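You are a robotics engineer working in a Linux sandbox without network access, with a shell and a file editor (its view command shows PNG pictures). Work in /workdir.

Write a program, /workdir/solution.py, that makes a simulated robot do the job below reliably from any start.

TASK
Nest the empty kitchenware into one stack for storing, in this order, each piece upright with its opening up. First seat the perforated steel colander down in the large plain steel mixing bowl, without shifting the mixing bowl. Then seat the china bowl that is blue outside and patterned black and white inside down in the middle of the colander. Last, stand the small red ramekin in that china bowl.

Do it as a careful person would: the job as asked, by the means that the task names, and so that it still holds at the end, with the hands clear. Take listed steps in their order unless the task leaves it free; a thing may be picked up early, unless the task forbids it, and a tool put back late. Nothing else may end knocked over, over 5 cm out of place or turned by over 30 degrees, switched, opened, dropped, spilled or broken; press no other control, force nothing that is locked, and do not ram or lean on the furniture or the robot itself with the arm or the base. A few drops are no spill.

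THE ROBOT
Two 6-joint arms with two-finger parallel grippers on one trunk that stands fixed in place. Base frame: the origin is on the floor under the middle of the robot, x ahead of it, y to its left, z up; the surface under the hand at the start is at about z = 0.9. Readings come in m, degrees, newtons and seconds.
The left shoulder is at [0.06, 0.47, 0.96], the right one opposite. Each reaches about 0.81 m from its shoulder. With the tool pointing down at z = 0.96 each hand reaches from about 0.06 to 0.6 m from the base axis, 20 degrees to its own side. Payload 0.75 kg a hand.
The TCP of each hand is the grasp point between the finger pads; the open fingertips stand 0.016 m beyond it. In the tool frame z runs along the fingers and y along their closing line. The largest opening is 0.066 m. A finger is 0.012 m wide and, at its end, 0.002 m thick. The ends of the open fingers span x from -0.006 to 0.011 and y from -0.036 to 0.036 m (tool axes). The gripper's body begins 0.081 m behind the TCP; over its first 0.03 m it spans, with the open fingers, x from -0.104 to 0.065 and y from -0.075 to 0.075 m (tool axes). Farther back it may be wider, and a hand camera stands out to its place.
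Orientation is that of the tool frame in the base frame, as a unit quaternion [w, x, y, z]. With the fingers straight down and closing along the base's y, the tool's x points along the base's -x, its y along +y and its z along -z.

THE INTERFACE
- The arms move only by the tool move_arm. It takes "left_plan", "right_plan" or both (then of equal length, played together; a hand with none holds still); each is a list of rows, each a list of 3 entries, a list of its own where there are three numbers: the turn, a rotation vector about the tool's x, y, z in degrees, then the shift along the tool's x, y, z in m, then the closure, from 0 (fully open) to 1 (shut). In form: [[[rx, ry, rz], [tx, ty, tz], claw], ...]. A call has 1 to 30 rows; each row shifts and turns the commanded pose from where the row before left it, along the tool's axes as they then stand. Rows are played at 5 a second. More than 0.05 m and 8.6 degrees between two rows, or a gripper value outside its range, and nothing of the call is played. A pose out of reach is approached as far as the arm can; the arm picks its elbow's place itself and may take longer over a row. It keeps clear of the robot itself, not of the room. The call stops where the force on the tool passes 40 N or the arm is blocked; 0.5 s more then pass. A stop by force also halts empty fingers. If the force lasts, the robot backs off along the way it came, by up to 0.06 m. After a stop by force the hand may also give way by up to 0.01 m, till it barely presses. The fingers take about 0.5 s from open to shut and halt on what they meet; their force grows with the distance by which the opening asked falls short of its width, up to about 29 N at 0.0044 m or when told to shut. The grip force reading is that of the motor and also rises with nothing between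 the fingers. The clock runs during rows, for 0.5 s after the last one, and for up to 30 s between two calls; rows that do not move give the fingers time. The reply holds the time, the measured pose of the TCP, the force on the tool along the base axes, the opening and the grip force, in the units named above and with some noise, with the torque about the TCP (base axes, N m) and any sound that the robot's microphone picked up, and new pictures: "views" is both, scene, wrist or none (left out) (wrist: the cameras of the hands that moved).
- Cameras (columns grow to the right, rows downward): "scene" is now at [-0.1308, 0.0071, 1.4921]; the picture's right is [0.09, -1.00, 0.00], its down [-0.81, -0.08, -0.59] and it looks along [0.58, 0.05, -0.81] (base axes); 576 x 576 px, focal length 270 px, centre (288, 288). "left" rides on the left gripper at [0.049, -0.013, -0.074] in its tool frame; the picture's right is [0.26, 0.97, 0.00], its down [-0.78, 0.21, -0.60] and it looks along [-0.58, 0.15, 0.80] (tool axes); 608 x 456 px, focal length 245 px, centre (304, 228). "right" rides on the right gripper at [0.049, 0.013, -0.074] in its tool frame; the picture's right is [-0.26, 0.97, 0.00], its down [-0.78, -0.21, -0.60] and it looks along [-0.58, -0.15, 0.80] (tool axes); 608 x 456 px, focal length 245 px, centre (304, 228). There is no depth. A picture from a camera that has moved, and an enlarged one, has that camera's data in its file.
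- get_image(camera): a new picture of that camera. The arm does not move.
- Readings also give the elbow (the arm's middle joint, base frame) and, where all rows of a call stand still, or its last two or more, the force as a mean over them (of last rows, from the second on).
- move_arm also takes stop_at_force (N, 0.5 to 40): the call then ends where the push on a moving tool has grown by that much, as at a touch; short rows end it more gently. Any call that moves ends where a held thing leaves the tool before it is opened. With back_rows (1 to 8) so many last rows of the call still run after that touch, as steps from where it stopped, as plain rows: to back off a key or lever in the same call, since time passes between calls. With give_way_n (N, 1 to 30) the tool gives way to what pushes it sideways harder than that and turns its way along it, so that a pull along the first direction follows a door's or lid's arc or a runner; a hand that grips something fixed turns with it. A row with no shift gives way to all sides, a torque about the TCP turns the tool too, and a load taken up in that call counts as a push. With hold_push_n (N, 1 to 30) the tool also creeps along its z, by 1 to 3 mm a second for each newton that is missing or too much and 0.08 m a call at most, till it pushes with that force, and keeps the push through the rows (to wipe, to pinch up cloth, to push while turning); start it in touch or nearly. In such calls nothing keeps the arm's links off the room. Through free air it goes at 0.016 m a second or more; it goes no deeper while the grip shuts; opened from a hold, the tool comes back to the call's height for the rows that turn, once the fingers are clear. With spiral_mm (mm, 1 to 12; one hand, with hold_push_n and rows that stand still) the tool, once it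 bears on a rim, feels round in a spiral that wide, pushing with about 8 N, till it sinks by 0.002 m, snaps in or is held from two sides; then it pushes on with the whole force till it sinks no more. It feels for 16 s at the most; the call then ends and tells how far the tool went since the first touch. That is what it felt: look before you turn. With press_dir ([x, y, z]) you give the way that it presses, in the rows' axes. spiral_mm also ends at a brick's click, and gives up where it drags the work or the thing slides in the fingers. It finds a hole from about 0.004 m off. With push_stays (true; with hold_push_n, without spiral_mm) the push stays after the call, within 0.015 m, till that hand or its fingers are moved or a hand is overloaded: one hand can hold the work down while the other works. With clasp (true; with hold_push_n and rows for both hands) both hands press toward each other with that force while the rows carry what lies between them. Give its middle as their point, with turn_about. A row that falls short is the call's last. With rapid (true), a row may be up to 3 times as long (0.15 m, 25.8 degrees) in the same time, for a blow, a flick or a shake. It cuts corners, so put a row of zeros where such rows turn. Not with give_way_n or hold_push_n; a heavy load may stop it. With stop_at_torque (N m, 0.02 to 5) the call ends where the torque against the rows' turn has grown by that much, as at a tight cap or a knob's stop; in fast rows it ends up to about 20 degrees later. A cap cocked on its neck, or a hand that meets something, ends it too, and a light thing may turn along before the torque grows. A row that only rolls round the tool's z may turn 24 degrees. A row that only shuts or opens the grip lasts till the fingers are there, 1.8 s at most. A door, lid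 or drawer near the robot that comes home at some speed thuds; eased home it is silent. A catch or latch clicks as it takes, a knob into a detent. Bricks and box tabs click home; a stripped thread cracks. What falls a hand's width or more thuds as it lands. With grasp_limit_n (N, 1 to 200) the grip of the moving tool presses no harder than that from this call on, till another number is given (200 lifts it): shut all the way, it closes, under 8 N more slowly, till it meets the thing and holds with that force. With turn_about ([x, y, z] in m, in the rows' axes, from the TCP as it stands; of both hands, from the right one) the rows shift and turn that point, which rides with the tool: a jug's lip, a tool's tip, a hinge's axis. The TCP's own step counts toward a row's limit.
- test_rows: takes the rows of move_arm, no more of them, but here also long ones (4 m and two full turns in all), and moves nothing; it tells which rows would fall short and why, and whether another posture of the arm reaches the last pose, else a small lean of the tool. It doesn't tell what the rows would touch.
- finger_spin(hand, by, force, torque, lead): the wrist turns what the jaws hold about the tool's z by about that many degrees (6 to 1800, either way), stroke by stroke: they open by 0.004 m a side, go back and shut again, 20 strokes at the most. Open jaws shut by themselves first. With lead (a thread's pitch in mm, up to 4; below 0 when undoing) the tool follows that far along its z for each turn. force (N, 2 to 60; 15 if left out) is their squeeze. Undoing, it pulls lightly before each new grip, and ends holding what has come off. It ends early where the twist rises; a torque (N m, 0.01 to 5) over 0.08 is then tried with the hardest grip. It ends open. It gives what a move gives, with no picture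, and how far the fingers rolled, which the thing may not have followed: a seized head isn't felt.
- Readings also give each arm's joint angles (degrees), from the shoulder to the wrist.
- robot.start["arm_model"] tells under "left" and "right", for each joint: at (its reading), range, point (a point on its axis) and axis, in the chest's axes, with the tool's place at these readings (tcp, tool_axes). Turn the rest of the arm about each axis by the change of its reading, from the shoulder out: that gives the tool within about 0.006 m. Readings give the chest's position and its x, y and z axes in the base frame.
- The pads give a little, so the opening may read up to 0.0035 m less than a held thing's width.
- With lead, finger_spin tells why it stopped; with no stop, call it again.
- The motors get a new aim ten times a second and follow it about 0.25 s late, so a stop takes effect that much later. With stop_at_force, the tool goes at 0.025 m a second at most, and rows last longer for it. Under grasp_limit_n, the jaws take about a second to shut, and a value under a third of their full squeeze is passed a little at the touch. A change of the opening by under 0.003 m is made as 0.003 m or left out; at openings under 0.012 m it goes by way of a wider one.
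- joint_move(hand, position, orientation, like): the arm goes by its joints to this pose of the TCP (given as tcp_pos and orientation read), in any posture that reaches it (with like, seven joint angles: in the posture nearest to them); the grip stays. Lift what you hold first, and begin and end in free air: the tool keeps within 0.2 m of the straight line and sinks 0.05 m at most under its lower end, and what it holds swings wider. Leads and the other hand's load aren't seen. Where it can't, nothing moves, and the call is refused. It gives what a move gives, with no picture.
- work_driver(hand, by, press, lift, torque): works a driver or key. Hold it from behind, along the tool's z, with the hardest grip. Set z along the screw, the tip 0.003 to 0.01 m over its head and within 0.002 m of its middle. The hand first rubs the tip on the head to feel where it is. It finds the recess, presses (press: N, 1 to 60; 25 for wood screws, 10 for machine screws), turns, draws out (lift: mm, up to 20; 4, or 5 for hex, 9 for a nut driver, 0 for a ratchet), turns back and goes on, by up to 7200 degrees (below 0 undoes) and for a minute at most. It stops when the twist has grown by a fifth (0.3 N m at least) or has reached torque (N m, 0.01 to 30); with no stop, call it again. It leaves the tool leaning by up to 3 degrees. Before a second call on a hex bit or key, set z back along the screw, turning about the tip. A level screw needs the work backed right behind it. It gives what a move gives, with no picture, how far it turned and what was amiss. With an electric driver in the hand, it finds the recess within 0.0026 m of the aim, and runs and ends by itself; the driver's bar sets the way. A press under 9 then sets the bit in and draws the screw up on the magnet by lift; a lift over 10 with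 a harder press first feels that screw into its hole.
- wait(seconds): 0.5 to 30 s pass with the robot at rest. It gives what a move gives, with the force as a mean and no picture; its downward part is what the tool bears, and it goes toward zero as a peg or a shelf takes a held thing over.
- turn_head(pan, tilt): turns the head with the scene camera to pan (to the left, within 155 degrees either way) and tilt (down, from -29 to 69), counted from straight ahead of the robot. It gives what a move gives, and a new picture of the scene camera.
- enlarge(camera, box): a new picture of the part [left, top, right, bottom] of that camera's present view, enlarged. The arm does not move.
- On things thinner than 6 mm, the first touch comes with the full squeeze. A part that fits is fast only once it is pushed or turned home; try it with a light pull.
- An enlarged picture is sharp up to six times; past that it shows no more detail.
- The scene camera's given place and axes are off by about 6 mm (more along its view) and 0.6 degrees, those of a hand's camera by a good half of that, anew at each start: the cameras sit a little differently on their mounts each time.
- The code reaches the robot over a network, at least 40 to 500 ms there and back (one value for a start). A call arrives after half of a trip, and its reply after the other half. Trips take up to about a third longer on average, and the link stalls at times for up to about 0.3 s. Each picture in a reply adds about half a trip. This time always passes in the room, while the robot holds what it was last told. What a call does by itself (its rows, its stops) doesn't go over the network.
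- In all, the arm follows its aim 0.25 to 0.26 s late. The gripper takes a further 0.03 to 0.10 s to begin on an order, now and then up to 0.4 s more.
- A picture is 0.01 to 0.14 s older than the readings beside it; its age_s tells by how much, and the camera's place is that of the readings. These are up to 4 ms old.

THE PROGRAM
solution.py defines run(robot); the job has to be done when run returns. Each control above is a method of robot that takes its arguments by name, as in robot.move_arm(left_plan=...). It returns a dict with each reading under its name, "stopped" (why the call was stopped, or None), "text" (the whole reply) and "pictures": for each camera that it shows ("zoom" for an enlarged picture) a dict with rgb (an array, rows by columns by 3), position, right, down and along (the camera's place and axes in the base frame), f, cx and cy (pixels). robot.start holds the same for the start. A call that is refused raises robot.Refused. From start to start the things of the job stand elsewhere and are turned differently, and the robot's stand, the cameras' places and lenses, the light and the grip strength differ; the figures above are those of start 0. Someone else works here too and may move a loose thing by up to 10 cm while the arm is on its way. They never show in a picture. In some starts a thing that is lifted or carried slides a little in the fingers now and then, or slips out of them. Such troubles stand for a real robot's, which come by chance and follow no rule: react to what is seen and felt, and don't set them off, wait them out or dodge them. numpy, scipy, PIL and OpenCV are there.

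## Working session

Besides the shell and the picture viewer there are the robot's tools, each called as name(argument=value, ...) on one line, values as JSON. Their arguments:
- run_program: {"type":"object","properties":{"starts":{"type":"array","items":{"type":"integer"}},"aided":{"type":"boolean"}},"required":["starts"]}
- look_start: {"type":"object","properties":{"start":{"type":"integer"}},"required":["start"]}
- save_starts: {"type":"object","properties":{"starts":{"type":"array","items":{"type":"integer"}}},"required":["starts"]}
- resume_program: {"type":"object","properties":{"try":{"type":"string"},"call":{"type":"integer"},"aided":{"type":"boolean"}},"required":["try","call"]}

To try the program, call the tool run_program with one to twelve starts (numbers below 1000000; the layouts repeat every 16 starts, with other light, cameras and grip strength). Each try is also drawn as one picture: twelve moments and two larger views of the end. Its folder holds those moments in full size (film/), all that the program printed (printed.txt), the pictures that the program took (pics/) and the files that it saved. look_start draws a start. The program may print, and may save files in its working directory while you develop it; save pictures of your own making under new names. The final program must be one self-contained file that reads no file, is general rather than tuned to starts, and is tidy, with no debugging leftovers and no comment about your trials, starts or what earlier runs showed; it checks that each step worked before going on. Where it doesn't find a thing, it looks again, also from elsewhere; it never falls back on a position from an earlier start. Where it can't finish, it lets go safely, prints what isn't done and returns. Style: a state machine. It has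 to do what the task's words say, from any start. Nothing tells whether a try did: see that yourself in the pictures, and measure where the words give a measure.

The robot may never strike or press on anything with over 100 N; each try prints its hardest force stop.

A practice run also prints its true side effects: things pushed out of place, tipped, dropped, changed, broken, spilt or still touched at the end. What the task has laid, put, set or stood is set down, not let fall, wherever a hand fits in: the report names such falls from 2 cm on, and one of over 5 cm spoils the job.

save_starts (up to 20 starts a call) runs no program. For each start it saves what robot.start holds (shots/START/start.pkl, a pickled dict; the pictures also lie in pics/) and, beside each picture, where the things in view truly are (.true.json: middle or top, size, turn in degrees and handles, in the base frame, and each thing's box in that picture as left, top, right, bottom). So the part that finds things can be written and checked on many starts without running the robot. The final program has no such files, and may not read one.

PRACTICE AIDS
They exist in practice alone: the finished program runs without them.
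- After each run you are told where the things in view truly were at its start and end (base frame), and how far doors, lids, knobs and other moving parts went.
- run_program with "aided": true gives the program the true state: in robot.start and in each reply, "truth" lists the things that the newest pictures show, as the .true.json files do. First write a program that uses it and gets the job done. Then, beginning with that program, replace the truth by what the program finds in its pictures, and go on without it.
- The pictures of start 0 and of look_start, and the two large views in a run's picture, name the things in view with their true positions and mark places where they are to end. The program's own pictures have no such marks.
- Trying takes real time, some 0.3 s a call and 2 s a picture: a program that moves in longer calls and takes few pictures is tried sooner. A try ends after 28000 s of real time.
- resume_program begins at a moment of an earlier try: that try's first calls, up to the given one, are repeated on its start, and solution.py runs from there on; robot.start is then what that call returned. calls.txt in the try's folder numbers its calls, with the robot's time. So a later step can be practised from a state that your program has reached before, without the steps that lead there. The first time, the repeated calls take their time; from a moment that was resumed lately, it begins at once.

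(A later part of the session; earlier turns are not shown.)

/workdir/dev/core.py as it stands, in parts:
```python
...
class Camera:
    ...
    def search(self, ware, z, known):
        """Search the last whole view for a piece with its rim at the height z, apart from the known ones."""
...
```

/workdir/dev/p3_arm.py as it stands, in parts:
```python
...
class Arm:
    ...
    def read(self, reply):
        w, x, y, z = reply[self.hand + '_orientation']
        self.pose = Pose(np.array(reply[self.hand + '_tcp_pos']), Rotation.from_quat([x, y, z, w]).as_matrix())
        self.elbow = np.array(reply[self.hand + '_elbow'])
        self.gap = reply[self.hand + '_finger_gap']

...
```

```bash
cd /workdir/dev; cat p3_arm.py p4_plan.py
```

```text
# ---------------------------------------------------------------- the arms

EMPTY_GAP = 0.0007              # shut fingers that read less hold nothing
EASE = 0.015                    # reach kept in hand where it can be: a straight arm reads its friction as a large force


def box(xs, ys, zs):
    return np.array(list(product(xs, ys, zs)), float)


def fingers(gap):
    """Corners of the two wedge-shaped fingers in the tool frame."""
    corners = np.concatenate([box((-0.004, 0.009), (0, 0.002), (TIP,)),
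                              box((-0.028, 0.028), (0.005, 0.026), (-0.052,)),
                              box((-0.02, 0.02), (0.007, 0.026), (-0.08,))]) + [0, gap / 2, 0]
    return corners, corners * [1, -1, 1]


GRIPPER_BODY = (box((-0.021, 0.021), (-0.077, 0.077), (-0.079, -0.107)),        # rail
                box((0.02, 0.064), (-0.025, 0.025), (-0.074, -0.1)),            # hand camera
                box((-0.124, -0.04), (-0.025, 0.025), (-0.096, -0.145)),        # bracket opposite it
                box((-0.04, 0.04), (-0.035, 0.035), (-0.107, -0.22)))           # wrist


def hand_points(gap):
    """Points all over the gripper, in the tool frame."""
    points = [np.linspace(a, b, 25 if max(a[2], b[2]) > 0 else 7)
              for part in fingers(gap) + GRIPPER_BODY for a, b in combinations(part, 2)]
    points = np.unique(np.concatenate(points).round(4), axis=0)
    return points[np.unique((points / [0.006, 0.002, 0.003]).round(), axis=0, return_index=True)[1]]


def opening_points(gap):
    """The same, with the way that the fingertips take as they open to this gap."""
    passed = np.concatenate([hand_points(part * gap) for part in (0.25, 0.5, 0.75)])
    return np.concatenate([hand_points(gap), passed[passed[:, 2] > TIP - 0.005]])


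def backed(pose, distance):
    """The pose drawn back along the fingers."""
    return Pose(pose.p - distance * pose.R[:, 2], pose.R)


class Setback(Exception):
    """A step did not work."""


class Arm:
    """One arm: what it reaches, what it last read, and moves through poses of the TCP."""

    def __init__(self, robot, hand):
        self.robot, self.hand = robot, hand
        self.sign = 1 if hand == 'left' else -1
        model = robot.start['arm_model'][hand]
        shoulder, elbow, wrist = (np.array(model['point'][joint]) for joint in (1, 3, 5))
        self.shoulder = robot.start['chest position'] + shoulder @ np.array(robot.start['chest axes'])
        self.upper_length, self.fore_length = np.linalg.norm(elbow - shoulder), np.linalg.norm(wrist - elbow)
        self.hand_length = np.linalg.norm(model['tcp'] - wrist)
        self.most_bend, self.most_roll = (np.radians(model['range'][joint][1]) for joint in (5, 6))
        self.reserve = 0.017            # kept from the ends of the reach
        self.rest = Pose(self.shoulder + [0.24, 0, 0.2], np.diag([-1.0, 1.0, -1.0]))
        self.read(robot.start)
        self.aim = self.pose            # the commanded pose
        self.opening = FULL_GAP         # the commanded gap

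    def read(self, reply):
        w, x, y, z = reply[self.hand + '_orientation']
        self.pose = Pose(np.array(reply[self.hand + '_tcp_pos']), Rotation.from_quat([x, y, z, w]).as_matrix())
        self.elbow = np.array(reply[self.hand + '_elbow'])
        self.gap = reply[self.hand + '_finger_gap']

    @property
    def holding(self):
        return self.opening == 0 and self.gap > EMPTY_GAP

    def wrist(self, pose):
        return pose.p - self.hand_length * pose.R[:, 2]

    def forearm(self, pose):
        """The direction of the forearm for this pose, with the elbow up."""
        line = self.wrist(pose) - self.shoulder
        distance = np.linalg.norm(line)
        cosine = (distance ** 2 + self.fore_length ** 2 - self.upper_length ** 2) / (2 * distance * self.fore_length)
        return turn(np.arccos(min(cosine, 1)) * heading(bearing(line) + np.pi / 2)) @ line / distance

    def overreach(self, pose):
        """By how much a pose is too far away or bends the wrist too far; below zero if it is within reach."""
        stretch = np.linalg.norm(self.wrist(pose) - self.shoulder) - self.upper_length - self.fore_length
        bend = np.arccos(self.forearm(pose) @ pose.R[:, 2]) - self.most_bend
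        return max(stretch, bend * self.hand_length) + self.reserve

    def roll(self, pose):
        """How far the hand is rolled about its fingers, as a share of what the wrist allows."""
        hinge = np.cross(self.forearm(pose), pose.R[:, 2]) @ pose.R
        return abs(np.arctan2(hinge[0], hinge[1])) / self.most_roll

    def crowds_shoulder(self, pose):
        rail = placed(pose, GRIPPER_BODY[0])
        return level_distance(rail, self.shoulder).min() < 0.11 and rail[:, 2].min() < self.shoulder[2] + 0.15

    def leant(self, pose, pivot, ease=EASE):
        """The pose, turned about a point so that the wrist comes toward the shoulder, until it is within reach."""
        step = turn(np.radians(1.0) * heading(bearing(self.shoulder - pivot) + np.pi / 2))
        for _ in range(50):
            if self.overreach(pose) <= -ease:
                break
            pose = Pose(pivot + step @ (pose.p - pivot), step @ pose.R)
        return pose

    def lookout(self, target):
        """A pose on this arm's side from which the hand camera looks down on a place."""
        inward = heading(bearing(self.shoulder - target))
        distance = np.clip(level_distance(self.shoulder, target) - 0.2, 0.1, 0.36)
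        for height in np.arange(1.36, 1.2, -0.01):
            pitch = min(np.arctan2(height - target[2], distance) + np.radians(22), np.radians(100))
            along, sideways = -np.cos(pitch) * inward - np.sin(pitch) * UP, np.cross(inward, UP)
            axes = np.column_stack([np.cross(sideways, along), sideways, along])
            pose = Pose(target + distance * inward + (height - target[2]) * UP + axes @ [-0.05, 0, 0.075], axes)
            if self.overreach(pose) < -EASE:
                break
        return pose

    def parts(self):
        """The gripper and the forearm as convex bodies."""
        forearm = np.concatenate([joint + box(*[(-0.035, 0.035)] * 3) for joint in (self.wrist(self.pose), self.elbow)])
        return [placed(self.pose, part) for part in fingers(self.gap) + GRIPPER_BODY] + [forearm]

    def row(self, goal):
        step = chained(inverse(self.aim), goal)
        self.aim = goal
        return [np.degrees(turn_vector(step.R)).tolist(), step.p.tolist(), 1 - self.opening / FULL_GAP]

    def play(self, poses):
        """Command these poses, one a row."""
        for first in range(0, len(poses), 30):
            before = self.aim
            try:
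                reply = self.robot.move_arm(**{self.hand + '_plan': [self.row(p) for p in poses[first:first + 30]]})
            except self.robot.Refused as refusal:
                self.aim = before
                raise Setback(f'a move was refused: {refusal}')
            self.read(reply)
            if reply['stopped'] or 'out of reach' in reply['text']:
                slipped = self.opening == 0 and not self.holding
                if not slipped and self.overreach(self.pose) > -2 * EASE:
                    self.reserve += EASE / 2
                self.aim = self.pose
                raise Setback(f'a move ended early: {reply["stopped"] or "out of reach"}')

    def travel(self, goals, step=0.03):
        """Go through poses at up to step m a row, easing in and out, and keeping within reach on the way."""
        path = [self.aim] + goals
        turns = [turn_vector(a.R.T @ b.R) for a, b in zip(path, path[1:])]
        marks = np.cumsum([0] + [max(np.linalg.norm(b.p - a.p) / step,
                                     np.degrees(np.linalg.norm(spin)) / min(6.5, 300 * step), 1e-6)
                                 for a, b, spin in zip(path, path[1:], turns)])
        speeds = np.ones(int(np.ceil(marks[-1])) + 1)
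        speeds[[0, -1]] = 0.5
        poses = []
        for mark in np.cumsum(speeds) / speeds.sum() * marks[-1]:
            leg = min(np.searchsorted(marks, mark), len(goals)) - 1
            part = (mark - marks[leg]) / (marks[leg + 1] - marks[leg])
            a, b = path[leg], path[leg + 1]
            pose = Pose(a.p + part * (b.p - a.p), a.R @ turn(part * turns[leg]))
            poses.append(self.leant(pose, pose.p, -EASE / 2))
        self.play(poses + poses[-1:])

    def steer(self, goals, step):
        """Travel with the command as far beyond each goal as the soft arm now trails it."""
        lead, twist = np.clip(self.aim.p - self.pose.p, -0.035, 0.035), self.aim.R @ self.pose.R.T
        self.travel([Pose(goal.p + lead, twist @ goal.R) for goal in goals], step)

    def set_gap(self, opening):
        self.opening = opening
        self.play([self.aim] * 5)

    def park(self):
        if np.linalg.norm(self.aim.p - self.rest.p) > 0.01:
            self.travel([self.rest], 0.04)


# ---------------------------------------------------------------- planning

APPROACH_GAPS = {0.046: 0.0, 0.03: 0.015, 0.018: 0.025}     # of the fingers, each with its cost
HOVER = 0.045                   # fingertips over the rim for the look before a pinch
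CLEARANCE = 0.04                # of what is carried, over the stack
MOST_ROLL = 0.85                # of what the wrist allows

# astride and grip are the tool's poses in the rim frame before and after the fingers shut, body the piece's points there.
Pinch = namedtuple('Pinch', 'arm outward astride grip cost gap body', defaults=(None,))
Seating = namedtuple('Seating', 'frame side rise cost')


def headroom(points, things, margin):
    """How far points could sink before one comes within margin (sideways) of these pieces or the counter."""
    room = points[:, 2].min() - COUNTER_Z
    for ware, rim in things:
        offsets = points - rim.centre
        height = offsets @ rim.axis
        distance = np.sqrt(np.maximum(dot(offsets, offsets) - height ** 2, 0))
        over = distance < ware.extent + margin
        if over.any():
            room = min(room, np.min(height[over] + ware.height - ware.floor_at(distance[over] + margin)))
    return room


def top_of(things):
    return max(rim_points(*thing)[:, 2].max() for thing in things)


def seat_in(taker, ware):
    """The rim of a piece that is seated in another."""
    return Rim(foot_of(*taker) + taker.ware.floor_at(ware.wall[0][0]) * taker.rim.axis + ware.height * UP, UP)


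def nominal_grip(arm, ware, skew, lean=0.0):
    """The tool in the rim frame when it pinches the wall, leaning by skew along it and by lean more than it does."""
    half = ware.pinch_depth / 2
    on_wall = np.array([ware.radius_at(ware.height - half) - ware.thickness / 2, 0, -half])
    upright = np.column_stack([[0, arm.sign, 0], [arm.sign, 0, 0], -UP])
    axes = turn([0, np.radians(ware.pinch_lean + lean), 0]) @ turn([np.radians(arm.sign * skew), 0, 0]) @ upright
    return Pose(on_wall + (half - TIP) * axes[:, 2], axes)


def plan_seating(arm, ware, body, grip, read_grip, stack, side=None):
    """The lowest, most central and level pose for a held piece at which the fingers can open inside the stack.

    grip is the true pose of the tool in the rim frame, read_grip the one by the arm's readings;
    side is the bearing of the pinch, if that is settled.
    """
    foot = foot_of(ware, seat_in(stack[-1], ware))
    home = bearing(arm.shoulder - foot)
    hand = placed(grip, opening_points(ware.release_gap))
    berth = 0.008 if stack[-1].ware is MIXING_BOWL else 0.005
    if side is None:
        choices = product(home + np.radians(np.arange(-70, 71, 10)), (*range(-24, 0, 3), *range(0, 13)), (0.0,))
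    else:
        choices = product((side,), range(-24, 13), (-0.004, -0.002, 0.0, 0.002))
    seatings = []
    for side, tip, off in choices:
        axes = turn(side * UP) @ turn([0, -np.radians(tip), 0])
        frame = Pose(foot + off * heading(side) + ware.height * axes[:, 2], axes)
        touch = -headroom(placed(frame, body), stack, 0.0)
        rise = max(touch, berth - headroom(placed(frame, hand), stack, 0.003))
        frame = Pose(frame.p + rise * UP, axes)
        pose = chained(frame, read_grip)
        over = arm.overreach(pose)
        cost = (rise + (rise - touch) + abs(off) + 0.0002 * abs(tip) + 0.003 * abs(wrapped(side - home))
                + 0.05 * max(0, over + 0.03) + 5 * max(0, over) + max(0, arm.roll(pose) - MOST_ROLL))
        seatings.append(Seating(frame, side, rise, cost))
    return min(seatings, key=lambda seating: seating.cost)


def plan_pinch(arm, ware, rim, handles, stack):
    """The most natural pinch on a piece that this arm reaches, clear of its handles and of the stack.

    The fingers lean along the rim as much as the arm needs to reach into the stack afterwards.
    A piece that is lost swings down toward its pinch, so that is turned from the counter's front edge.
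    """
    body = ware_points(ware)
    grips = {skew: nominal_grip(arm, ware, skew) for skew in (0, 9, 18, 27)}
    costs = {skew: 0.00012 * skew + plan_seating(arm, ware, body, grip, grip, stack).cost for skew, grip in grips.items()}
    home = bearing(arm.shoulder - rim.centre)
    safe_x = min(rim.centre[0], stack[0].rim.centre[0])
    in_stack = level_distance(rim.centre, stack[0].rim.centre) < stack[0].ware.radius
    options = []
    for skew, lean in product(grips, range(-30 if in_stack else 0, 40, 3)):
        astride = nominal_grip(arm, ware, skew, lean)
        for off in range(-75, 76, 5):
            side = home + np.radians(off)
            if handles is not None and abs(wrapped(2 * (side - handles))) / 2 < np.radians(29):
                continue
            pose = chained(rim_frame(rim, heading(side)), astride)
            way_in = [pose, backed(pose, 0.035), backed(pose, ware.pinch_depth + HOVER)]
            over, roll = max(map(arm.overreach, way_in)), arm.roll(pose)
            if over < 0 and roll < MOST_ROLL and not arm.crowds_shoulder(pose):
                landing_x = rim.centre[0] + 2 * ware.radius * np.cos(side)
                cost = (costs[skew] + 0.00002 * abs(off) + 0.002 * roll + 0.5 * ware.radius * np.radians(abs(lean))
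                        + 0.3 * max(0, over + EASE) + 0.05 * max(0, safe_x - landing_x))
                options += [(Pinch(arm, heading(side), astride, grips[skew], cost + narrowing, gap), way_in)
                            for gap, narrowing in APPROACH_GAPS.items()]
    hands = {gap: hand_points(gap) for gap in APPROACH_GAPS}
    for pinch, way_in in sorted(options, key=lambda option: option[0].cost):
        if all(headroom(placed(step, hands[pinch.gap]), stack, pinch.gap / 8) > 0.005 for step in way_in):
            if ware.handle:
                body = np.concatenate([body, handle_points(ware, handles - bearing(pinch.outward))])
            return pinch._replace(body=body)
    return None


def carrying(arm, ware, grip, frame, ease=EASE):
    """The tool's pose for a held piece in this rim frame, tipped as much more as the arm needs to reach it."""
    return arm.leant(chained(frame, grip), frame.p - ware.height / 2 * frame.R[:, 2], ease)


def passing_over(arm, ware, grip, place, side, top, ease=EASE):
    """The tool's pose that holds a piece over a place, with the piece and the hand clear of the height top."""
    points = np.concatenate([placed(inverse(grip), ware_points(ware)), hand_points(0)])
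    frame = Pose(np.r_[place[:2], top + CLEARANCE + ware.height], turn(side * UP))
    for _ in range(3):
        pose = carrying(arm, ware, grip, frame, ease)
        frame = Pose(frame.p + (top + CLEARANCE - placed(pose, points)[:, 2].min()) * UP, frame.R)
    return pose


def rise_over(arm, ware, grip, stack):
    """Poses that lift a held piece higher than the stack; where the reach is short, toward the shoulder."""
    start = chained(arm.pose, inverse(grip))
    middle, side = start.p - ware.height / 2 * start.R[:, 2], bearing(start.R[:, 0])
    bottom, top = foot_of(ware, rim_of(start))[2], top_of(stack)
    inward = heading(bearing(arm.shoulder - middle))
    poses = []
    for z in np.linspace(min(bottom, top), top, 4):
        level = passing_over(arm, ware, grip, middle, side, z, ease=-np.inf)
        place = middle + inward * np.clip(1.2 * (arm.overreach(level) + EASE), 0, 0.7 * max(0, z + CLEARANCE - bottom))
        if any(level_distance(place, rim.centre) < other.extent + ware.extent + CLEARANCE for other, rim in stack):
            place = middle
        poses.append(passing_over(arm, ware, grip, place, side, z))
    return poses


def swing_over(arm, ware, grip, place, side, top):
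    """Poses that carry a held piece to a place, on an arc round the shoulder."""
    start = chained(arm.pose, inverse(grip))
    a, b = start.p - ware.height / 2 * start.R[:, 2] - arm.shoulder, place - arm.shoulder
    first_side = bearing(start.R[:, 0])
    poses = []
    for part in np.linspace(0, 1, 9)[1:]:
        angle = bearing(a) + part * wrapped(bearing(b) - bearing(a))
        distance = np.hypot(*a[:2]) + part * (np.hypot(*b[:2]) - np.hypot(*a[:2]))
        poses.append(passing_over(arm, ware, grip, arm.shoulder + distance * heading(angle),
                                  first_side + part * wrapped(side - first_side), top))
    return poses
```

```bash
cd /workdir/dev; cat p5_job.py
```

```text
# ---------------------------------------------------------------- the cameras

HEAD_POSES = ((0, 48), (-25, 48), (25, 48))
SCOUTED = ((0.55, 0.3), (0.62, 0.0), (0.35, 0.0))     # places that a hand camera looks at, on its own side

Sighting = namedtuple('Sighting', 'rim handles')


def steel_sighting(view, ware, rim):
    """A sighting of this steel piece, or None if the rim is another's: only the colander has handles."""
    handles, strength = find_handles(view, COLANDER, rim)
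    if (strength > 0.38) != bool(ware.handle) or not looks_like_steel(view, ware, rim):
        return None
    return Sighting(rim, handles if ware.handle else None)


class Camera:
    """A camera, with a correction of its given place and axes."""
    doubt = 1.0                 # how far off it is without that, against the scene camera

    def __init__(self, robot, name, arms):
        self.robot, self.name, self.arms = robot, name, arms
        self.correction = UNMOVED
        self.whole = None

    def view(self, picture):
        """A view in which the arms are left out."""
        view = View(picture)
        for arm in self.arms:
            if arm.hand == self.name:
                for part in arm.parts()[:2]:
                    view.hide(view.cover(part, 0.0015))
        view.move(self.correction)
        for arm in self.arms:
            if arm.hand != self.name:
                for part in arm.parts():
                    if view.depth(part).min() > 0.05:
                        view.hide(view.cover(part, 0.005))
        return view

    def zoom(self, points, margin):
        """An enlarged view of these points and margin (m) round them."""
        size = np.array(self.whole.free.shape[::-1])
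        pixels = self.whole.pixel(points)
        low, high = pixels.min(0), pixels.max(0)
        half = (high - low).max() / 2 + margin * self.whole.focal / self.whole.depth(points).mean()
        half = np.clip(half, size.max() / 12, size.min() / 2)
        middle = np.clip((low + high) / 2, half, size - half)
        corners = [int(round(value)) for value in np.r_[middle - half, middle + half]]
        return self.view(self.robot.enlarge(camera=self.name, box=corners)['pictures']['zoom'])

    def align(self, seen, true):
        """Correct the camera so that a rim that it has seen comes to lie where it truly is."""
        righting = swing(seen.axis, true.axis)
        motion = Pose(true.centre - righting @ seen.centre, righting)
        self.correction = chained(motion, self.correction)
        self.whole.move(motion)

    def levelled(self, rim, z):
        """Where a rim is that is known to be level and at the height z, whatever the camera's own tilt."""
        eye = self.whole.eye
        return Rim(self.whole.at_height(eye + swing(rim.axis, UP) @ (rim.centre - eye), z), UP)

    def examine(self, ware, place, known):
        """What a close look, past the known pieces, shows of this piece standing upright about a place, or None."""
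        guess = Rim(place, UP)
        if not self.whole.frames(rim_points(ware, guess)):
            return None
        view = self.zoom(rim_points(ware, guess), 0.035)
        for other in known:
            if level_distance(other.rim.centre, view.eye) < level_distance(place, view.eye):
                view = view.past(*other)
        rim = fit_rim([view], ware, guess, 0.016, 2.0 * self.doubt, strict=True)
        if not rim or degrees_between(rim.axis, UP) > 7 * self.doubt:
            return None
        if abs((view.eye[2] - place[2]) / (view.eye[2] - rim.centre[2]) - 1) > 0.06 * self.doubt:
            return None
        if not ware.colour:
            return steel_sighting(view, ware, rim)
        return Sighting(rim, None) if colour_match(view, ware, rim.centre[None], rim.axis)[0] > 0.3 else None

    def search(self, ware, z, known):
        """Search the last whole view for a piece with its rim at the height z, apart from the known ones."""
        for place in likely_places(self.whole, ware, z, WORK_AREA, 4):
            if all(level_distance(place, rim.centre) > other.radius for other, rim in known):
                sighting = self.examine(ware, place, known)
                if sighting:
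                    return sighting
        return None


class Head(Camera):
    def face(self, pan, tilt):
        self.whole = self.view(self.robot.turn_head(pan=pan, tilt=tilt)['pictures'][self.name])


class HandCamera(Camera):
    """Its correction holds only until its arm moves."""
    doubt = 1.8

    def look(self):
        self.correction = UNMOVED
        self.whole = self.view(self.robot.get_image(camera=self.name)['pictures'][self.name])
        return self.whole


# ---------------------------------------------------------------- the job

MAX_SETBACKS = 7                # for one piece
ON_COUNTER = (0.008, 0.008, 0.002)      # how far off the place of a standing thing may be, along x, y and z
TOUCHDOWN = 0.005               # a piece this near its seat is let go
LOOSE_GAP = 0.022               # the fingers open no wider before they have begun to rise out of the stack


class Job:
    """The state machine. Each state is a method that returns the next state; a Setback leads to recover."""

    def __init__(self, robot):
        self.arms = [Arm(robot, hand) for hand in ('left', 'right')]
        self.head = Head(robot, 'scene', self.arms)
        self.hand_cameras = {arm: HandCamera(robot, arm.hand, self.arms) for arm in self.arms}
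        self.stack = []             # what is nested so far, from the mixing bowl up
        self.witnesses = []         # the cameras that are lined up on the stack
        self.setbacks = 0
        self.ware = MIXING_BOWL     # the piece whose turn it is
        self.rim = None             # where it was found
        self.arm = None             # the arm that moves it
        self.pinch = None           # the plan for taking it
        self.pickup = None          # the tool's pose when it took the piece
        self.grip = None            # the tool's true pose in the piece's rim frame
        self.read_grip = None       # the same for the tool's pose as it is read
        self.side = None            # the bearing of the pinch over the stack

    def run(self):
        state = self.survey
        while state and self.setbacks <= MAX_SETBACKS + 3:
            try:
                state = state()
            except Setback as problem:
                print(f'{self.ware.name}: {problem}')
                self.setbacks += 1
                state = self.recover
        left = [ware.name for ware in ORDER[max(1, len(self.stack)):]]
        print(f'Not done: nesting the {", the ".join(left)}.' if left else 'All pieces are nested.')

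    @property
    def landmark(self):
        """The piece that has the top rim of the stack."""
        return self.stack[:2][-1]

    @property
    def seat(self):
        return seat_in(self.stack[-1], self.ware)

    # ------------------------------------------------------------ looking

    def look_round(self, ware, z, known):
        """Look from the head for an upright piece with its rim at the height z."""
        for pan, tilt in HEAD_POSES:
            self.head.face(pan, tilt)
            sighting = self.head.search(ware, z, known)
            if sighting:
                return sighting._replace(rim=Rim(self.head.whole.at_height(sighting.rim.centre, z), UP))
        return None

    def scout(self, ware, z, known):
        """Look for it with the hand cameras; a Setback if they don't see it either."""
        for arm in reversed(self.arms):
            camera = self.hand_cameras[arm]
            for x, y in SCOUTED:
                arm.travel([arm.lookout(np.array([x, arm.sign * y, z]))], 0.04)
                camera.look()
                sighting = camera.search(ware, z, known)
                if sighting:
                    break
            arm.park()
            if sighting:
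                return sighting._replace(rim=camera.levelled(sighting.rim, z))
        raise Setback(f'the {ware.name} is not to be seen')

    def find(self, ware, z, known=()):
        return self.look_round(ware, z, known) or self.scout(ware, z, known)

    def look_into_stack(self):
        """The present piece, if it lies in the stack already."""
        self.head.face(*HEAD_POSES[0])
        self.witnesses = [self.head]
        return self.sighting_in_stack(self.stack_views(self.seat))

    def sighting_in_stack(self, views):
        seat = self.seat
        rim = self.fit_in_stack(views, seat, 0.008, 4.0, strict=True)
        if not rim or np.linalg.norm(rim.centre - seat.centre) > 0.06 or rim.centre[2] < seat.centre[2] - 0.015:
            return None
        return Sighting(rim, None) if self.ware.colour else steel_sighting(views[0], self.ware, rim)

    def landmark_from_head(self):
        ware, rim = self.landmark
        self.head.face(*HEAD_POSES[0])
        return fit_rim([self.head.zoom(rim_points(ware, rim), 0.03)], ware, rim, ON_COUNTER, 1.0)

    def shift_stack(self, rim):
        """Take note of where the landmark now is."""
        shift = (rim.centre - self.landmark.rim.centre) * [1, 1, 0]
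        self.stack = [Standing(ware, Rim(old.centre + shift, old.axis)) for ware, old in self.stack]

    def stack_views(self, rim):
        """Close views of the stack and of the present piece about this pose."""
        points = np.concatenate([rim_points(*self.landmark), rim_points(self.ware, rim)])
        return [camera.zoom(points, 0.025) for camera in self.witnesses]

    def fit_in_stack(self, views, guess, shift, tilt, strict=False):
        """The present piece, over or in the stack; searched for more widely if it isn't near the guess."""
        views = [view.into(*self.landmark) for view in views]
        return (fit_rim(views, self.ware, guess, shift, tilt, least=0.15, strict=strict)
                or fit_rim(views, self.ware, guess, 0.025, 14.0, strict=strict))

    def fit_landmark(self, views, rim, guess, tilt):
        """The landmark, as it shows past the present piece."""
        views = [view.past(self.ware, rim) for view in views]
        return fit_rim(views, self.landmark.ware, guess, ON_COUNTER, tilt, least=0.15)

    def is_seated(self, rim):
        """Whether the present piece is upright and down in the middle; judged more mildly after repeated tries."""
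        tilt, miss = (9, 0.015) if self.setbacks < 3 else (15, 0.025)
        off = foot_of(self.ware, rim) - foot_of(self.ware, self.seat)
        return degrees_between(rim.axis, UP) < tilt and np.linalg.norm(off) < miss

    # ------------------------------------------------------------ holding

    def grip_on(self, rim):
        pose = self.arm.pose
        return chained(inverse(rim_frame(rim, pose.p - rim.centre)), pose)

    def held_frame(self, grip):
        return chained(self.arm.pose, inverse(grip))

    def check_hold(self):
        if not self.arm.holding:
            raise Setback('it is not in the fingers')

    def feel(self):
        """Measure with the hand camera how the piece sits in the fingers; it mostly pivots about the pinch."""
        self.check_hold()
        view, frame = self.hand_cameras[self.arm].look(), self.held_frame(self.pinch.grip)
        pivot = frame.p + self.ware.radius * frame.R[:, 0]
        for shift, tilt in ((0.003, 6.0), (0.008, 14.0)):
            rim = fit_rim([view], self.ware, rim_of(frame), shift, tilt, least=0.1, pivot=pivot)
            if rim:
                change = chained(inverse(self.grip), self.grip_on(rim))
                self.grip, self.read_grip = chained(self.grip, change), chained(self.read_grip, change)
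                return

    def seating(self, side=None):
        return plan_seating(self.arm, self.ware, self.pinch.body, self.grip, self.read_grip, self.stack, side)

    def raise_piece(self):
        self.arm.travel(rise_over(self.arm, self.ware, self.read_grip, self.stack), 0.014)

    def swing_to(self, place, side):
        self.arm.travel(swing_over(self.arm, self.ware, self.read_grip, place, side, top_of(self.stack)), 0.022)

    def put_back(self):
        """Set the held piece down where it was taken."""
        home = chained(self.pickup, inverse(self.pinch.grip))
        self.raise_piece()
        self.swing_to(home.p, bearing(home.R[:, 0]))
        self.feel()
        with suppress(Setback):
            for height, step in ((0.025, 0.014), (0.0, 0.004)):
                frame = Pose(home.p + height * UP, home.R)
                self.arm.steer([carrying(self.arm, self.ware, self.grip, frame, 0)], step)

    def let_go(self):
        """Open the fingers a little, draw them off the rim and take the hand away."""
        arm = self.arm
        if arm.opening == 0:
            arm.set_gap(min(self.ware.release_gap, LOOSE_GAP))
            if self.ware.release_gap > LOOSE_GAP:
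                arm.steer([backed(arm.pose, 0.016)], 0.006)
                arm.set_gap(self.ware.release_gap)
        rise = top_of(self.stack) + 0.1 - arm.pose.p[2]
        if rise > 0:
            steps = ((0.014, 0.006, 0), (0.04, 0.006, 0), (0.04, max(0.02, rise - 0.04), EASE))
            poses = []
            for back, up, ease in steps:
                pose = Pose(backed(arm.pose, back).p + up * UP, arm.pose.R)
                poses.append(arm.leant(pose, backed(pose, -TIP).p, ease))
            arm.steer(poses[:2], 0.008)
            arm.travel(poses[2:], 0.02)
        arm.park()

    def park(self):
        for arm in self.arms:
            arm.park()

    # ------------------------------------------------------------ states

    def survey(self):
        """Find the mixing bowl, and level the scene camera on it."""
        self.park()
        z = COUNTER_Z + MIXING_BOWL.height
        guess = self.find(MIXING_BOWL, z).rim
        seen = fit_rim([self.head.zoom(rim_points(MIXING_BOWL, guess), 0.03)], MIXING_BOWL, guess, 0.016, 2.0)
        if not seen:
            raise Setback('it does not show from the head')
        self.stack = [Standing(MIXING_BOWL, self.head.levelled(seen, z))]
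        self.head.align(seen, self.landmark.rim)
        return self.next_piece

    def next_piece(self):
        self.park()
        if len(self.stack) == len(ORDER):
            return None
        if self.ware is not ORDER[len(self.stack)]:
            self.ware, self.rim, self.setbacks = ORDER[len(self.stack)], None, 0
        return self.locate

    def locate(self):
        """Find the piece, and choose the hand and the pinch for it."""
        ware = self.ware
        sighting = self.rim and self.look_into_stack()
        self.rim, handles = sighting or self.find(ware, COUNTER_Z + ware.height, self.stack)
        if self.is_seated(self.rim):
            return self.inspect
        pinches = [plan_pinch(arm, ware, self.rim, handles, self.stack) for arm in self.arms]
        if not any(pinches):
            raise Setback('no hand reaches it')
        self.pinch = min(filter(None, pinches), key=lambda pinch: pinch.cost)
        self.arm = self.pinch.arm
        return self.sight_stack

    def sight_stack(self):
        """Line up the scene camera and the camera of the free hand on the stack."""
        seen = self.landmark_from_head()
        if not seen:
            print('The stack is not where it was.')
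            ware, last = self.landmark
            self.shift_stack(self.find(ware, last.centre[2]).rim)
            seen = self.landmark_from_head()
        if seen:
            self.shift_stack(seen)
        self.witnesses = [self.head]
        ware, rim = self.landmark
        free_arm, = (arm for arm in self.arms if arm is not self.arm)
        free_arm.travel([free_arm.lookout(rim.centre)], 0.04)
        camera = self.hand_cameras[free_arm]
        seen = fit_rim([camera.look()], ware, rim, 0.025, 3.0)
        seen = seen and fit_rim([camera.zoom(rim_points(ware, seen), 0.03)], ware, seen, 0.008, 2.0)
        if seen:
            camera.align(seen, rim)
            self.witnesses.append(camera)
        return self.approach

    def pinch_pose(self, rim):
        return chained(rim_frame(rim, self.pinch.outward), self.pinch.astride)

    def approach(self):
        arm = self.arm
        hover = backed(self.pinch_pose(self.rim), self.ware.pinch_depth + HOVER)
        above = hover.p + max(0.03, top_of(self.stack) + 0.1 - hover.p[2]) * UP
        arm.opening = self.pinch.gap
        arm.travel([arm.leant(Pose(above, hover.R), above), hover])
        return self.close_in

    def close_in(self):
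        """Find the rim with the hand camera and put the fingers astride it."""
        arm, ware = self.arm, self.ware
        rim = fit_rim([self.hand_cameras[arm].look()], ware, self.rim, 0.014, 3.5, strict=True)
        if not rim or np.linalg.norm(rim.centre - self.rim.centre) > 0.035:
            raise Setback('it is not where it was')
        goal = self.pinch_pose(rim)
        arm.steer([backed(goal, ware.pinch_depth + 0.015), backed(goal, 0.008)], 0.012)
        arm.steer([goal], 0.006)
        if np.linalg.norm(arm.pose.p - goal.p) > 0.012:
            raise Setback('the fingers did not get round its rim')
        self.grip = self.pinch.grip
        self.read_grip = Pose(self.grip.p + (rim.centre - self.rim.centre) * UP, self.grip.R)
        return self.grasp

    def grasp(self):
        self.pickup = self.arm.pose
        self.arm.set_gap(0.0)
        self.check_hold()
        return self.lift

    def lift(self):
        self.raise_piece()
        self.feel()
        if backed(self.grip, -TIP).p[2] > -0.4 * self.ware.pinch_depth:
            raise Setback('it has slid in the fingers')
        return self.carry

    def carry(self):
        self.side = self.seating().side
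        self.swing_to(self.seat.centre, self.side)
        self.feel()
        return self.lower

    def lower(self):
        """Lower the piece in ever shorter steps, measuring it and the stack after each, until it is down."""
        arm, ware = self.arm, self.ware
        error = None                # the tool's true pose, in the frame of the one that is read
        landings = 0
        for _ in range(14):
            self.check_hold()
            guess = rim_of(self.held_frame(self.read_grip))
            views = self.stack_views(guess)
            rim = self.fit_in_stack(views, guess, 0.006 if error else 0.014, 3.0)
            if error and not (rim and np.linalg.norm(rim.centre - guess.centre) < 0.012 + 0.2 * ware.radius):
                rim = guess         # the hand hides it, so the arm's readings must do
            if not rim:
                raise Setback('it does not show over the stack')
            self.read_grip = self.grip_on(rim)
            error = error or chained(inverse(self.read_grip), self.grip)
            self.grip = chained(self.read_grip, error)
            seen = self.fit_landmark(views, rim, self.landmark.rim, 0.5)
            if not seen and foot_of(ware, rim)[2] > top_of(self.stack) and self.setbacks < 3:
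                raise Setback('the stack does not show under it')
            nudged = seen and level_distance(seen.centre, self.landmark.rim.centre) > 0.002
            if nudged:
                self.shift_stack(seen)
            seating = self.seating(self.side)
            height = foot_of(ware, rim)[2] - foot_of(ware, rim_of(seating.frame))[2]
            if height < (0.009 if nudged else TOUCHDOWN) or landings == 4:
                break
            landings += height < 0.011
            left = 0.43 * height if height >= 0.011 else 0.002
            aim = Pose(seating.frame.p + left * UP, seating.frame.R)
            arm.steer([carrying(arm, ware, self.read_grip, aim, min(EASE, left / 4))], np.clip(height / 8, 0.004, 0.014))
        if height + seating.rise > 0.04:
            raise Setback('it does not go down into the stack')
        return self.release

    def release(self):
        self.let_go()
        return self.inspect

    def inspect(self):
        """Check that the piece is seated, and see how the stack has settled under it."""
        views = self.stack_views(self.seat)
        sighting = self.sighting_in_stack(views)
        if not sighting:
            raise Setback('it does not show in the stack')
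        rim, before = sighting.rim, self.landmark.rim
        under = Rim(np.r_[rim.centre[:2], before.centre[2]], before.axis)
        seen = self.fit_landmark(views, rim, before, 2.0) or self.fit_landmark(views, rim, under, 2.0)
        if seen:
            if level_distance(seen.centre, before.centre) > 0.015:
                print('The mixing bowl has shifted.')
            self.shift_stack(seen)
            if self.landmark.ware is COLANDER:
                self.stack[1] = Standing(COLANDER, seen)
        if not self.is_seated(rim):
            raise Setback('it sits crooked in the stack')
        self.stack.append(Standing(self.ware, rim))
        return self.next_piece

    def recover(self):
        """Empty the hand and take it away; then begin anew with the piece, or give up."""
        if self.arm:
            if self.arm.holding:
                self.put_back()
            self.let_go()
        if self.setbacks > MAX_SETBACKS:
            self.park()
            return None
        return self.next_piece if self.stack else self.survey


def run(robot):
    Job(robot).run()
```

```bash
cd /workdir; cat dev/dev_tail.py; ls runs/011_start39/pics | head -60; cat dev/fv.py
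```

```text
# ======== development wrapper (not part of the final program) ========
import pickle as _pk, time as _time, traceback as _tb, sys as _sys
np.set_printoptions(precision=1, suppress=True, linewidth=200)
_NAMES = {'mixing bowl': 'steel mixing bowl', 'colander': 'colander', 'china bowl': 'serving bowl', 'ramekin': 'ramekin'}
_S = dict(truth={}, log=[], fits=[], clock=0, n=0, job=None, pic=None, score=0, mix=None)

class _Spy:
    def __init__(s, robot):
        s._r = robot; s.start = robot.start; s.Refused = robot.Refused
        s._note('start', {}, robot.start)
    def _note(s, name, kw, r):
        if r.get('pictures'):
            _S['pic'] = _S['n']
            _S['truth'].update({t['name']: dict(t, n=_S['n']) for t in r.get('truth') or []})
        _S['clock'] = r.get('clock', _S['clock'])
        d = {k: v for k, v in r.items() if k != 'pictures'}
        d.update(call=name, kw=kw, n=_S['n'], cams={c: {k: v for k, v in p.items() if k != 'rgb'} for c, p in (r.get('pictures') or {}).items()})
        _S['log'].append(d)
    def __getattr__(s, name):
        def f(**kw):
            r = getattr(s._r, name)(**kw)
            _S['n'] += 1
            s._note(name, kw, r)
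            if name == 'move_arm':
                h = 'left' if 'left_plan' in kw else 'right'
                arm = [a for a in _S['job'].arms if a.hand == h][0]
                snd = [l for l in r['text'].split('\n') if 'sound' in l.lower() or 'thud' in l.lower()]
                print(f"   #{_S['n']} {h[0]} t={r['clock']} p={np.array(r[h+'_tcp_pos'])*1000} lag={(np.array(r[h+'_tcp_pos'])-arm.aim.p)*1000} F={np.linalg.norm(r[h+'_force']):.0f} gap={r[h+'_finger_gap']*1000:.1f} over={arm.overreach(arm.aim)*1000:.0f}", r['stopped'] or '', *snd)
            return r
        return f

def _true(ware):
    return _S['truth'].get(_NAMES[ware.name])

_view = Camera.view
def _v(self, picture):
    v = _view(self, picture); v.n = _S['pic']; v.cam = self.name
    return v
Camera.view = _v
_judged = judged
def judged(ware, rim, score, strict):
    _S['score'] = score; _S['rim'] = rim
    return _judged(ware, rim, score, strict)
_fit_rim = fit_rim
def fit_rim(views, ware, guess, shift, tilt, **kw):
    f = _fit_rim(views, ware, guess, shift, tilt, **kw)
    t = _true(ware); rim = _S['rim']
    mid = rim.centre - ware.height / 2 * rim.axis
    err = f"err={(mid - t['centre']) * 1000} true={np.array(t['centre'])*1000} tilt {t['tilt']}{'' if t['n'] >= views[0].n else ' OLD'}" if t else f'at {mid*1000}'
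    print(f"   #{views[0].n} fit {ware.name[:3]} {''.join(v.cam[0] for v in views)} s={_S['score']:.2f}{'' if f else ' FAIL'} move={(rim.centre - guess.centre) * 1000} axis={np.degrees(rim.axis[:2])} {err}")
    _S['fits'].append(dict(n=views[0].n, ware=ware.name, guess=tuple(guess), shift=shift, tilt=tilt, kw=kw, rim=tuple(rim), ok=bool(f), support=_S['score'], truth=t, state=_S.get('state'),
        views=[dict(n=v.n, cam=v.cam, eye=v.eye, axes=v.axes, free=np.packbits(v.free > .5)) for v in views]))
    return f

def _wrap(name, fmt):
    g = globals()[name]
    def w(*a, **k):
        r = g(*a, **k)
        s = fmt(r, *a)
        if s: print('     ', name, s)
        return r
    globals()[name] = w
def _g(g): return f"[r {g.p[0]*1000:.0f} d {-(g.p+TIP*g.R[:,2])[2]*1000:.0f} {np.degrees(np.arcsin(-g.R[:2,2])).round()}]"
_wrap('find_handles', lambda r, *a: f'{np.degrees(r[0]):.0f} {r[1]:.2f}')
_wrap('looks_like_steel', lambda r, *a: '' if r else 'NO')
_wrap('colour_match', lambda r, *a: f'{r[0]:.2f}' if len(r) == 1 else '')
_wrap('plan_pinch', lambda r, *a: f'{r.arm.hand} {np.degrees(bearing(r.outward)):.0f} {_g(r.astride)} gap {r.gap} cost {r.cost*1000:.1f}' if r else '')
def _seat(r, arm, ware, body, grip, rg, stack, side=None):
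    if grip is rg: return
    seat = foot_of(ware, seat_in(stack[-1], ware)); goal = foot_of(ware, rim_of(r.frame))
    now = foot_of(ware, rim_of(chained(arm.pose, inverse(rg))))
    return f'side {np.degrees(wrapped(r.side - bearing(arm.shoulder - seat))):.0f} tip {np.degrees(np.arcsin(r.frame.R[2,0])):.0f} foot {(goal - seat)*1000} now {(now - goal)*1000} grip {_g(grip)} read {_g(rg)}'
_wrap('plan_seating', _seat)

def _state(name):
    g = getattr(Job, name)
    def w(self, *a, **k):
        print(f'== {name} {self.ware.name} t={_S["clock"]}'); _S['state'] = name
        return g(self, *a, **k)
    setattr(Job, name, w)
for _n in 'survey locate sight_stack approach close_in grasp lift carry lower stand_off release inspect give_up recover put_back finish'.split():
    if hasattr(Job, _n): _state(_n)

def run(robot):
    spy = _Spy(robot)
    out = _sys.stdout
    with open('dev.txt', 'w') as fh:
        _sys.stdout = fh
        try:
            _S['job'] = Job(spy)
            _S['job'].run()
            for w in ORDER:
                t = _true(w)
                if t: print(' END', w.name, t['centre'], 'tilt', t['tilt'], t['foot_top_z'])
        except Exception:
            print(_tb.format_exc()); print(_tb.format_exc()[-600:], file=out)
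        finally:
            _sys.stdout = out
            _pk.dump(dict(log=_S['log'], fits=_S['fits']), open('log.pkl', 'wb'))
    print(''.join(l for l in open('dev.txt') if l[0] not in ' =')[-900:])
000_left.json
000_left.png
000_right.json
000_right.png
000_scene.json
000_scene.png
002_scene.json
002_scene.png
003_zoom.json
003_zoom.png
004_zoom.json
004_zoom.png
005_scene.json
005_scene.png
006_zoom.json
006_zoom.png
007_scene.json
007_scene.png
008_zoom.json
008_zoom.png
010_right.json
010_right.png
011_zoom.json
011_zoom.png
014_left.json
014_left.png
028_scene.json
028_scene.png
029_zoom.json
029_zoom.png
030_scene.json
030_scene.png
031_zoom.json
031_zoom.png
032_scene.json
032_scene.png
033_zoom.json
033_zoom.png
035_right.json
035_right.png
036_zoom.json
036_zoom.png
039_left.json
039_left.png
045_scene.json
045_scene.png
046_zoom.json
046_zoom.png
047_scene.json
047_scene.png
048_zoom.json
048_zoom.png
049_scene.json
049_scene.png
050_zoom.json
050_zoom.png
052_right.json
052_right.png
053_zoom.json
053_zoom.png
"""fv.py RUN_START cols scale n1 n2 ...: overlays of the fits made at these calls"""
from tools import *
import glob, core
from core import *
WN={w.name:w for w in ORDER}
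def rundir(r):
    a,b=r.split('_'); return f'/workdir/runs/{int(a):03d}_start{b}'
def getlog(r): return pickle.load(open(rundir(r)+'/log.pkl','rb'))
def picfile(r,log,n):
    d=log['log'][n]; cam=list(d['cams'])[0]
    k=sum(len(x['cams']) for x in log['log'][1:n])
    files=sorted(f for f in glob.glob(rundir(r)+'/pics/*.png') if '/000_' not in f)
    assert files[k].endswith(cam+'.png'),(files[k],cam)
    return files[k],cam
def view_of(r,log,f,k=0):
    d=f['views'][k]
    fn,cam=picfile(r,log,d['n'])
    pic=dict(log['log'][d['n']]['cams'][cam]); pic['rgb']=np.asarray(Image.open(fn).convert('RGB'))
    v=View(pic); v.axes=d['axes']; v.eye=d['eye']
    v.free=np.unpackbits(d['free'])[:v.free.size].reshape(v.free.shape).astype(np.float32)
    return v
def views_of(r,log,f): return [view_of(r,log,f,k) for k in range(len(f['views']))]
def over(v,w,rim,s=1,col=(0,255,0),im=None):
    if im is None:
        im=(255*(v.rgb/255)**.6).astype(np.uint8).copy()
        e=cv2.morphologyEx(v.free,cv2.MORPH_GRADIENT,np.ones((2,2)))>0; im[e]=(255,0,255)
        im=cv2.resize(im,None,fx=s,fy=s,interpolation=cv2.INTER_CUBIC)
    o=Outline.of_rims(v,w,rim.centre[None],rim.axis[None],120)
    draw(im,o.pixels[0][o.seen[0]]+.5,col,s); return im
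if __name__=='__main__':
    ims=[]; s=float(sys.argv[2])
    for a in sys.argv[3:]:
        r,ns=a.split(':'); log=getlog(r)
        for n in ns.split(','):
            fs=[f for f in log['fits'] if f['n']==int(n)]
            for k in range(len(fs[0]['views'])):
                v=view_of(r,log,fs[0],k); im=None
                for f,col in zip(fs,[(0,255,0),(255,255,0),(0,255,255),(255,0,0)]*3): im=over(v,WN[f['ware']],Rim(*f['rim']),s,col,im)
                ims.append(im)
    mont(ims,'/workdir/pics/a.png',int(sys.argv[1]))
```

```bash
cd /workdir; python3 - <<'E'
import glob,re
rows=[]
for f in sorted(glob.glob('runs/*/dev.txt')):
    L=open(f).read().split('\n')
    for i,l in enumerate(L):
        if l.startswith('== close_in'):
            m=re.search(r'fit (\w+) (\w) s=([\d.]+)( FAIL)?.*?err=\[(.*?)\]',L[i+1])
            if m:
                e=[float(x) for x in m.group(5).split()]
                rows.append((m.group(1),float(m.group(3)),round(sum(x*x for x in e)**.5),f.split('/')[1]))
for w in ('col','chi','ram'):
    good=sorted(r[1] for r in rows if r[0]==w and r[2]<30)
    print(w,'good',good)
    print(w,'bad',[(r[1],r[2],r[3]) for r in rows if r[0]==w and r[2]>=30])
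E
```

```text
col good [0.43, 0.43, 0.44, 0.44, 0.45, 0.45, 0.45, 0.46, 0.51, 0.53, 0.53, 0.54, 0.55, 0.55, 0.57, 0.59, 0.61, 0.61, 0.62, 0.62, 0.62, 0.63, 0.63, 0.64, 0.64, 0.64, 0.65, 0.65, 0.66, 0.66, 0.67, 0.67, 0.68, 0.69, 0.69, 0.69, 0.69, 0.7, 0.7, 0.71, 0.71, 0.71, 0.72, 0.72, 0.73, 0.73, 0.74, 0.74, 0.75, 0.75, 0.76, 0.77, 0.77, 0.77, 0.78, 0.78, 0.79, 0.79, 0.8, 0.8, 0.81, 0.83]
col bad [(0.14, 70, '006_start7'), (0.32, 48, '007_start10'), (0.23, 990, '007_start10'), (0.26, 670, '007_start15'), (0.26, 673, '007_start15'), (0.24, 673, '007_start15'), (0.25, 672, '007_start15'), (0.23, 673, '007_start15'), (0.24, 674, '007_start15'), (0.22, 672, '007_start15'), (0.16, 36, '007_start4'), (0.23, 906, '007_start9'), (0.31, 719, '009_start17'), (0.29, 715, '009_start17'), (0.33, 711, '009_start17'), (0.34, 711, '009_start17'), (0.42, 616, '009_start17'), (0.42, 616, '009_start17'), (0.25, 684, '009_start17')]
chi good [0.25, 0.65, 0.68, 0.75, 0.79, 0.81, 0.84, 0.86, 0.87, 0.9, 0.91, 0.92, 0.92, 0.94, 0.94, 0.95, 0.95, 0.95, 0.95, 0.95, 0.96, 0.96, 0.96, 0.97, 0.97, 0.97, 0.97, 0.97, 0.98, 0.98, 0.98, 0.98, 0.98, 0.98, 0.98, 0.98, 0.98, 0.98, 0.98, 0.98, 0.99, 0.99, 0.99, 0.99, 0.99, 0.99, 0.99, 0.99, 0.99, 0.99, 0.99, 0.99, 0.99, 0.99, 0.99, 0.99, 0.99, 0.99, 0.99, 1.0, 1.0, 1.0, 1.0, 1.0, 1.0, 1.0, 1.0]
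chi bad [(0.33, 61, '007_start13'), (0.46, 69, '007_start9'), (0.21, 97, '010_start22'), (0.13, 75, '010_start46')]
ram good [0.68, 0.76, 0.8, 0.84, 0.85, 0.88, 0.89, 0.9, 0.91, 0.91, 0.91, 0.91, 0.92, 0.93, 0.93, 0.93, 0.94, 0.94, 0.94, 0.94, 0.95, 0.95, 0.95, 0.95, 0.96, 0.96, 0.97, 0.97, 0.97, 0.97, 0.97, 0.97, 0.97, 0.97, 0.97, 0.97, 0.98, 0.98, 0.98, 0.98, 0.99, 0.99, 0.99, 0.99, 0.99, 0.99, 0.99, 0.99, 0.99, 0.99, 0.99, 1.0, 1.0, 1.0, 1.0, 1.0, 1.0]
ram bad [(0.38, 38, '011_start29')]
```

```bash
cd /workdir/dev; python3 fv.py 2 1.3 11_39:13,34; grep -n -B6 -A3 's=0.42' ../runs/009_start17/dev.txt | head -60
```

```text
136-   #94 l t=135.9 p=[ 686.8  488.3 1092. ] lag=[  5.7   0.8 -23.7] F=29 gap=46.0 over=-16 
137-   #95 l t=140.5 p=[ 305.7  471.7 1158.4] lag=[ 5.6  1.7 -1.5] F=16 gap=46.0 over=-123 
138-   #96 r t=143.3 p=[ 297.9 -471.3 1163.4] lag=[-2.  -1.3  3.5] F=6 gap=66.0 over=-123 
139-== locate colander t=143.3
140-   #98 fit col s s=0.48 move=[ 18.6  -1.8 -15.1] axis=[-1.3 -2.5] err=[ 510.9 -879.    28.5] true=[149. 235. 919.] tilt 53
141-      find_handles 87 0.27
142:   #99 fit col s s=0.42 move=[-6.9 19.4 11.1] axis=[0.2 2.9] err=[423.9 396.3  54.7] true=[149. 235. 919.] tilt 53
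143-      find_handles 32 0.57
144-      plan_pinch left 174 [r 111 d 26 [14. -0.]] gap 0.046 cost 11.1
145-== sight_stack colander t=144.4
--
147-   #102 r t=150.8 p=[ 215.2 -255.  1294.6] lag=[-0.6 -4.5  2.4] F=20 gap=66.0 over=-23 
148-   #103 fit mix r s=0.71 move=[-18.8  17.4   4.4] axis=[ 1.6 -2.7] err=[-25.4  16.8   5. ] true=[330. -93. 962.] tilt 0
149-   #104 fit mix r s=0.71 move=[ 0.1 -0.5 -0.2] axis=[ 1.7 -2.8] err=[-25.5  16.5   4.8] true=[330. -93. 962.] tilt 0
150-== approach colander t=150.8
151-   #105 l t=155.1 p=[ 463.1  664.9 1082.8] lag=[ 1.1  1.4 -1. ] F=10 gap=46.0 over=-73 
152-== close_in colander t=155.1
153:   #106 fit col l s=0.42 move=[ 13.3   2.6 -11.2] axis=[ 5.3 -3.8] err=[448.4 421.2  32.7] true=[149. 235. 919.] tilt 53
154-   #107 l t=157.6 p=[ 490.4  662.8 1026.9] lag=[0.7 0.3 3.3] F=8 gap=46.0 over=-79 
155-   #108 l t=159.2 p=[ 493.   664.8 1015. ] lag=[1.7 0.8 3.5] F=8 gap=46.0 over=-81 
156-== grasp colander t=159.2
--
162-   #112 l t=166.7 p=[ 487.7  662.9 1122.1] lag=[ 0.5  0.5 -2.4] F=29 gap=34.1 over=-21 
163-   #113 l t=170.1 p=[ 305.8  472.5 1158. ] lag=[ 5.7  2.5 -1.9] F=15 gap=34.1 over=-123 
164-   #114 r t=172.9 p=[ 297.3 -471.3 1164.6] lag=[-2.6 -1.3  4.7] F=6 gap=66.0 over=-123 
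165-== locate colander t=172.9
166-   #116 fit col s s=0.47 move=[ 19.2  -2.2 -15.4] axis=[-1.2 -2.5] err=[ 511.5 -879.5   28.2] true=[149. 235. 919.] tilt 53
167-      find_handles 86 0.28
168:   #117 fit col s s=0.42 move=[-6.3 20.  11.1] axis=[0.2 2.7] err=[424.4 397.1  54.7] true=[149. 235. 919.] tilt 53
169-      find_handles 32 0.47
170-      plan_pinch left 174 [r 111 d 26 [14. -0.]] gap 0.046 cost 11.1
171-== sight_stack colander t=174.0
--
173-   #120 r t=180.1 p=[ 213.9 -255.  1294.5] lag=[-1.9 -4.5  2.3] F=18 gap=66.0 over=-23 
174-   #121 fit mix r s=0.69 move=[-18.4  17.    4.2] axis=[ 1.5 -2.7] err=[-24.8  16.5   4.8] true=[330. -93. 962.] tilt 0
175-   #122 fit mix r s=0.72 move=[-0.3  0.1 -0.2] axis=[ 1.8 -2.8] err=[-25.4  16.7   4.6] true=[330. -93. 962.] tilt 0
176-== approach colander t=180.1
177-   #123 l t=184.5 p=[ 463.8  664.7 1083.1] lag=[ 1.3  0.8 -0.7] F=12 gap=46.0 over=-73 
178-== close_in colander t=184.5
179:   #124 fit col l s=0.42 move=[ 13.    2.5 -11.4] axis=[ 5.2 -3.1] err=[448.6 420.8  32.4] true=[149. 235. 919.] tilt 53
180-   #125 l t=186.9 p=[ 490.8  664.4 1026.6] lag=[1.2 0.8 3.7] F=8 gap=46.0 over=-77 
181-   #126 l t=188.5 p=[ 491.7  664.3 1014.3] lag=[0.8 0.5 3.7] F=8 gap=46.0 over=-81 
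182-== grasp colander t=188.5
--
191-== locate colander t=202.5
192-   #134 fit col s s=0.47 move=[ 18.1  -1.5 -14.7] axis=[-1.2 -2.5] err=[ 510.4 -878.7   28.9] true=[149. 235. 919.] tilt 53
193-      find_handles 87 0.30
194-   #135 fit col s s=0.44 move=[-10.8  24.7  11.8] axis=[3.1 0.4] err=[416.8 404.2  55.3] true=[149. 235. 919.] tilt 53
195-      find_handles 81 0.31
196-   #136 fit col s s=0.28 FAIL move=[-8.  -1.   2.3] axis=[0.  0.5] err=[413.  198.5  45.8] true=[149. 235. 919.] tilt 53
197:   #138 fit col s s=0.42 move=[ 15.4  -4.4 -12.1] axis=[ 4.3 -0.5] err=[ 501.7 -893.8   31.6] true=[149. 235. 919.] tilt 53
198-      find_handles 42 0.26
199-   #139 fit col s s=0.56 move=[ 3.7  5.1 -5.5] axis=[ 0.8 -0.4] err=[638.9 295.6  38. ] true=[149. 235. 919.] tilt 53
200-      find_handles 135 0.73
```

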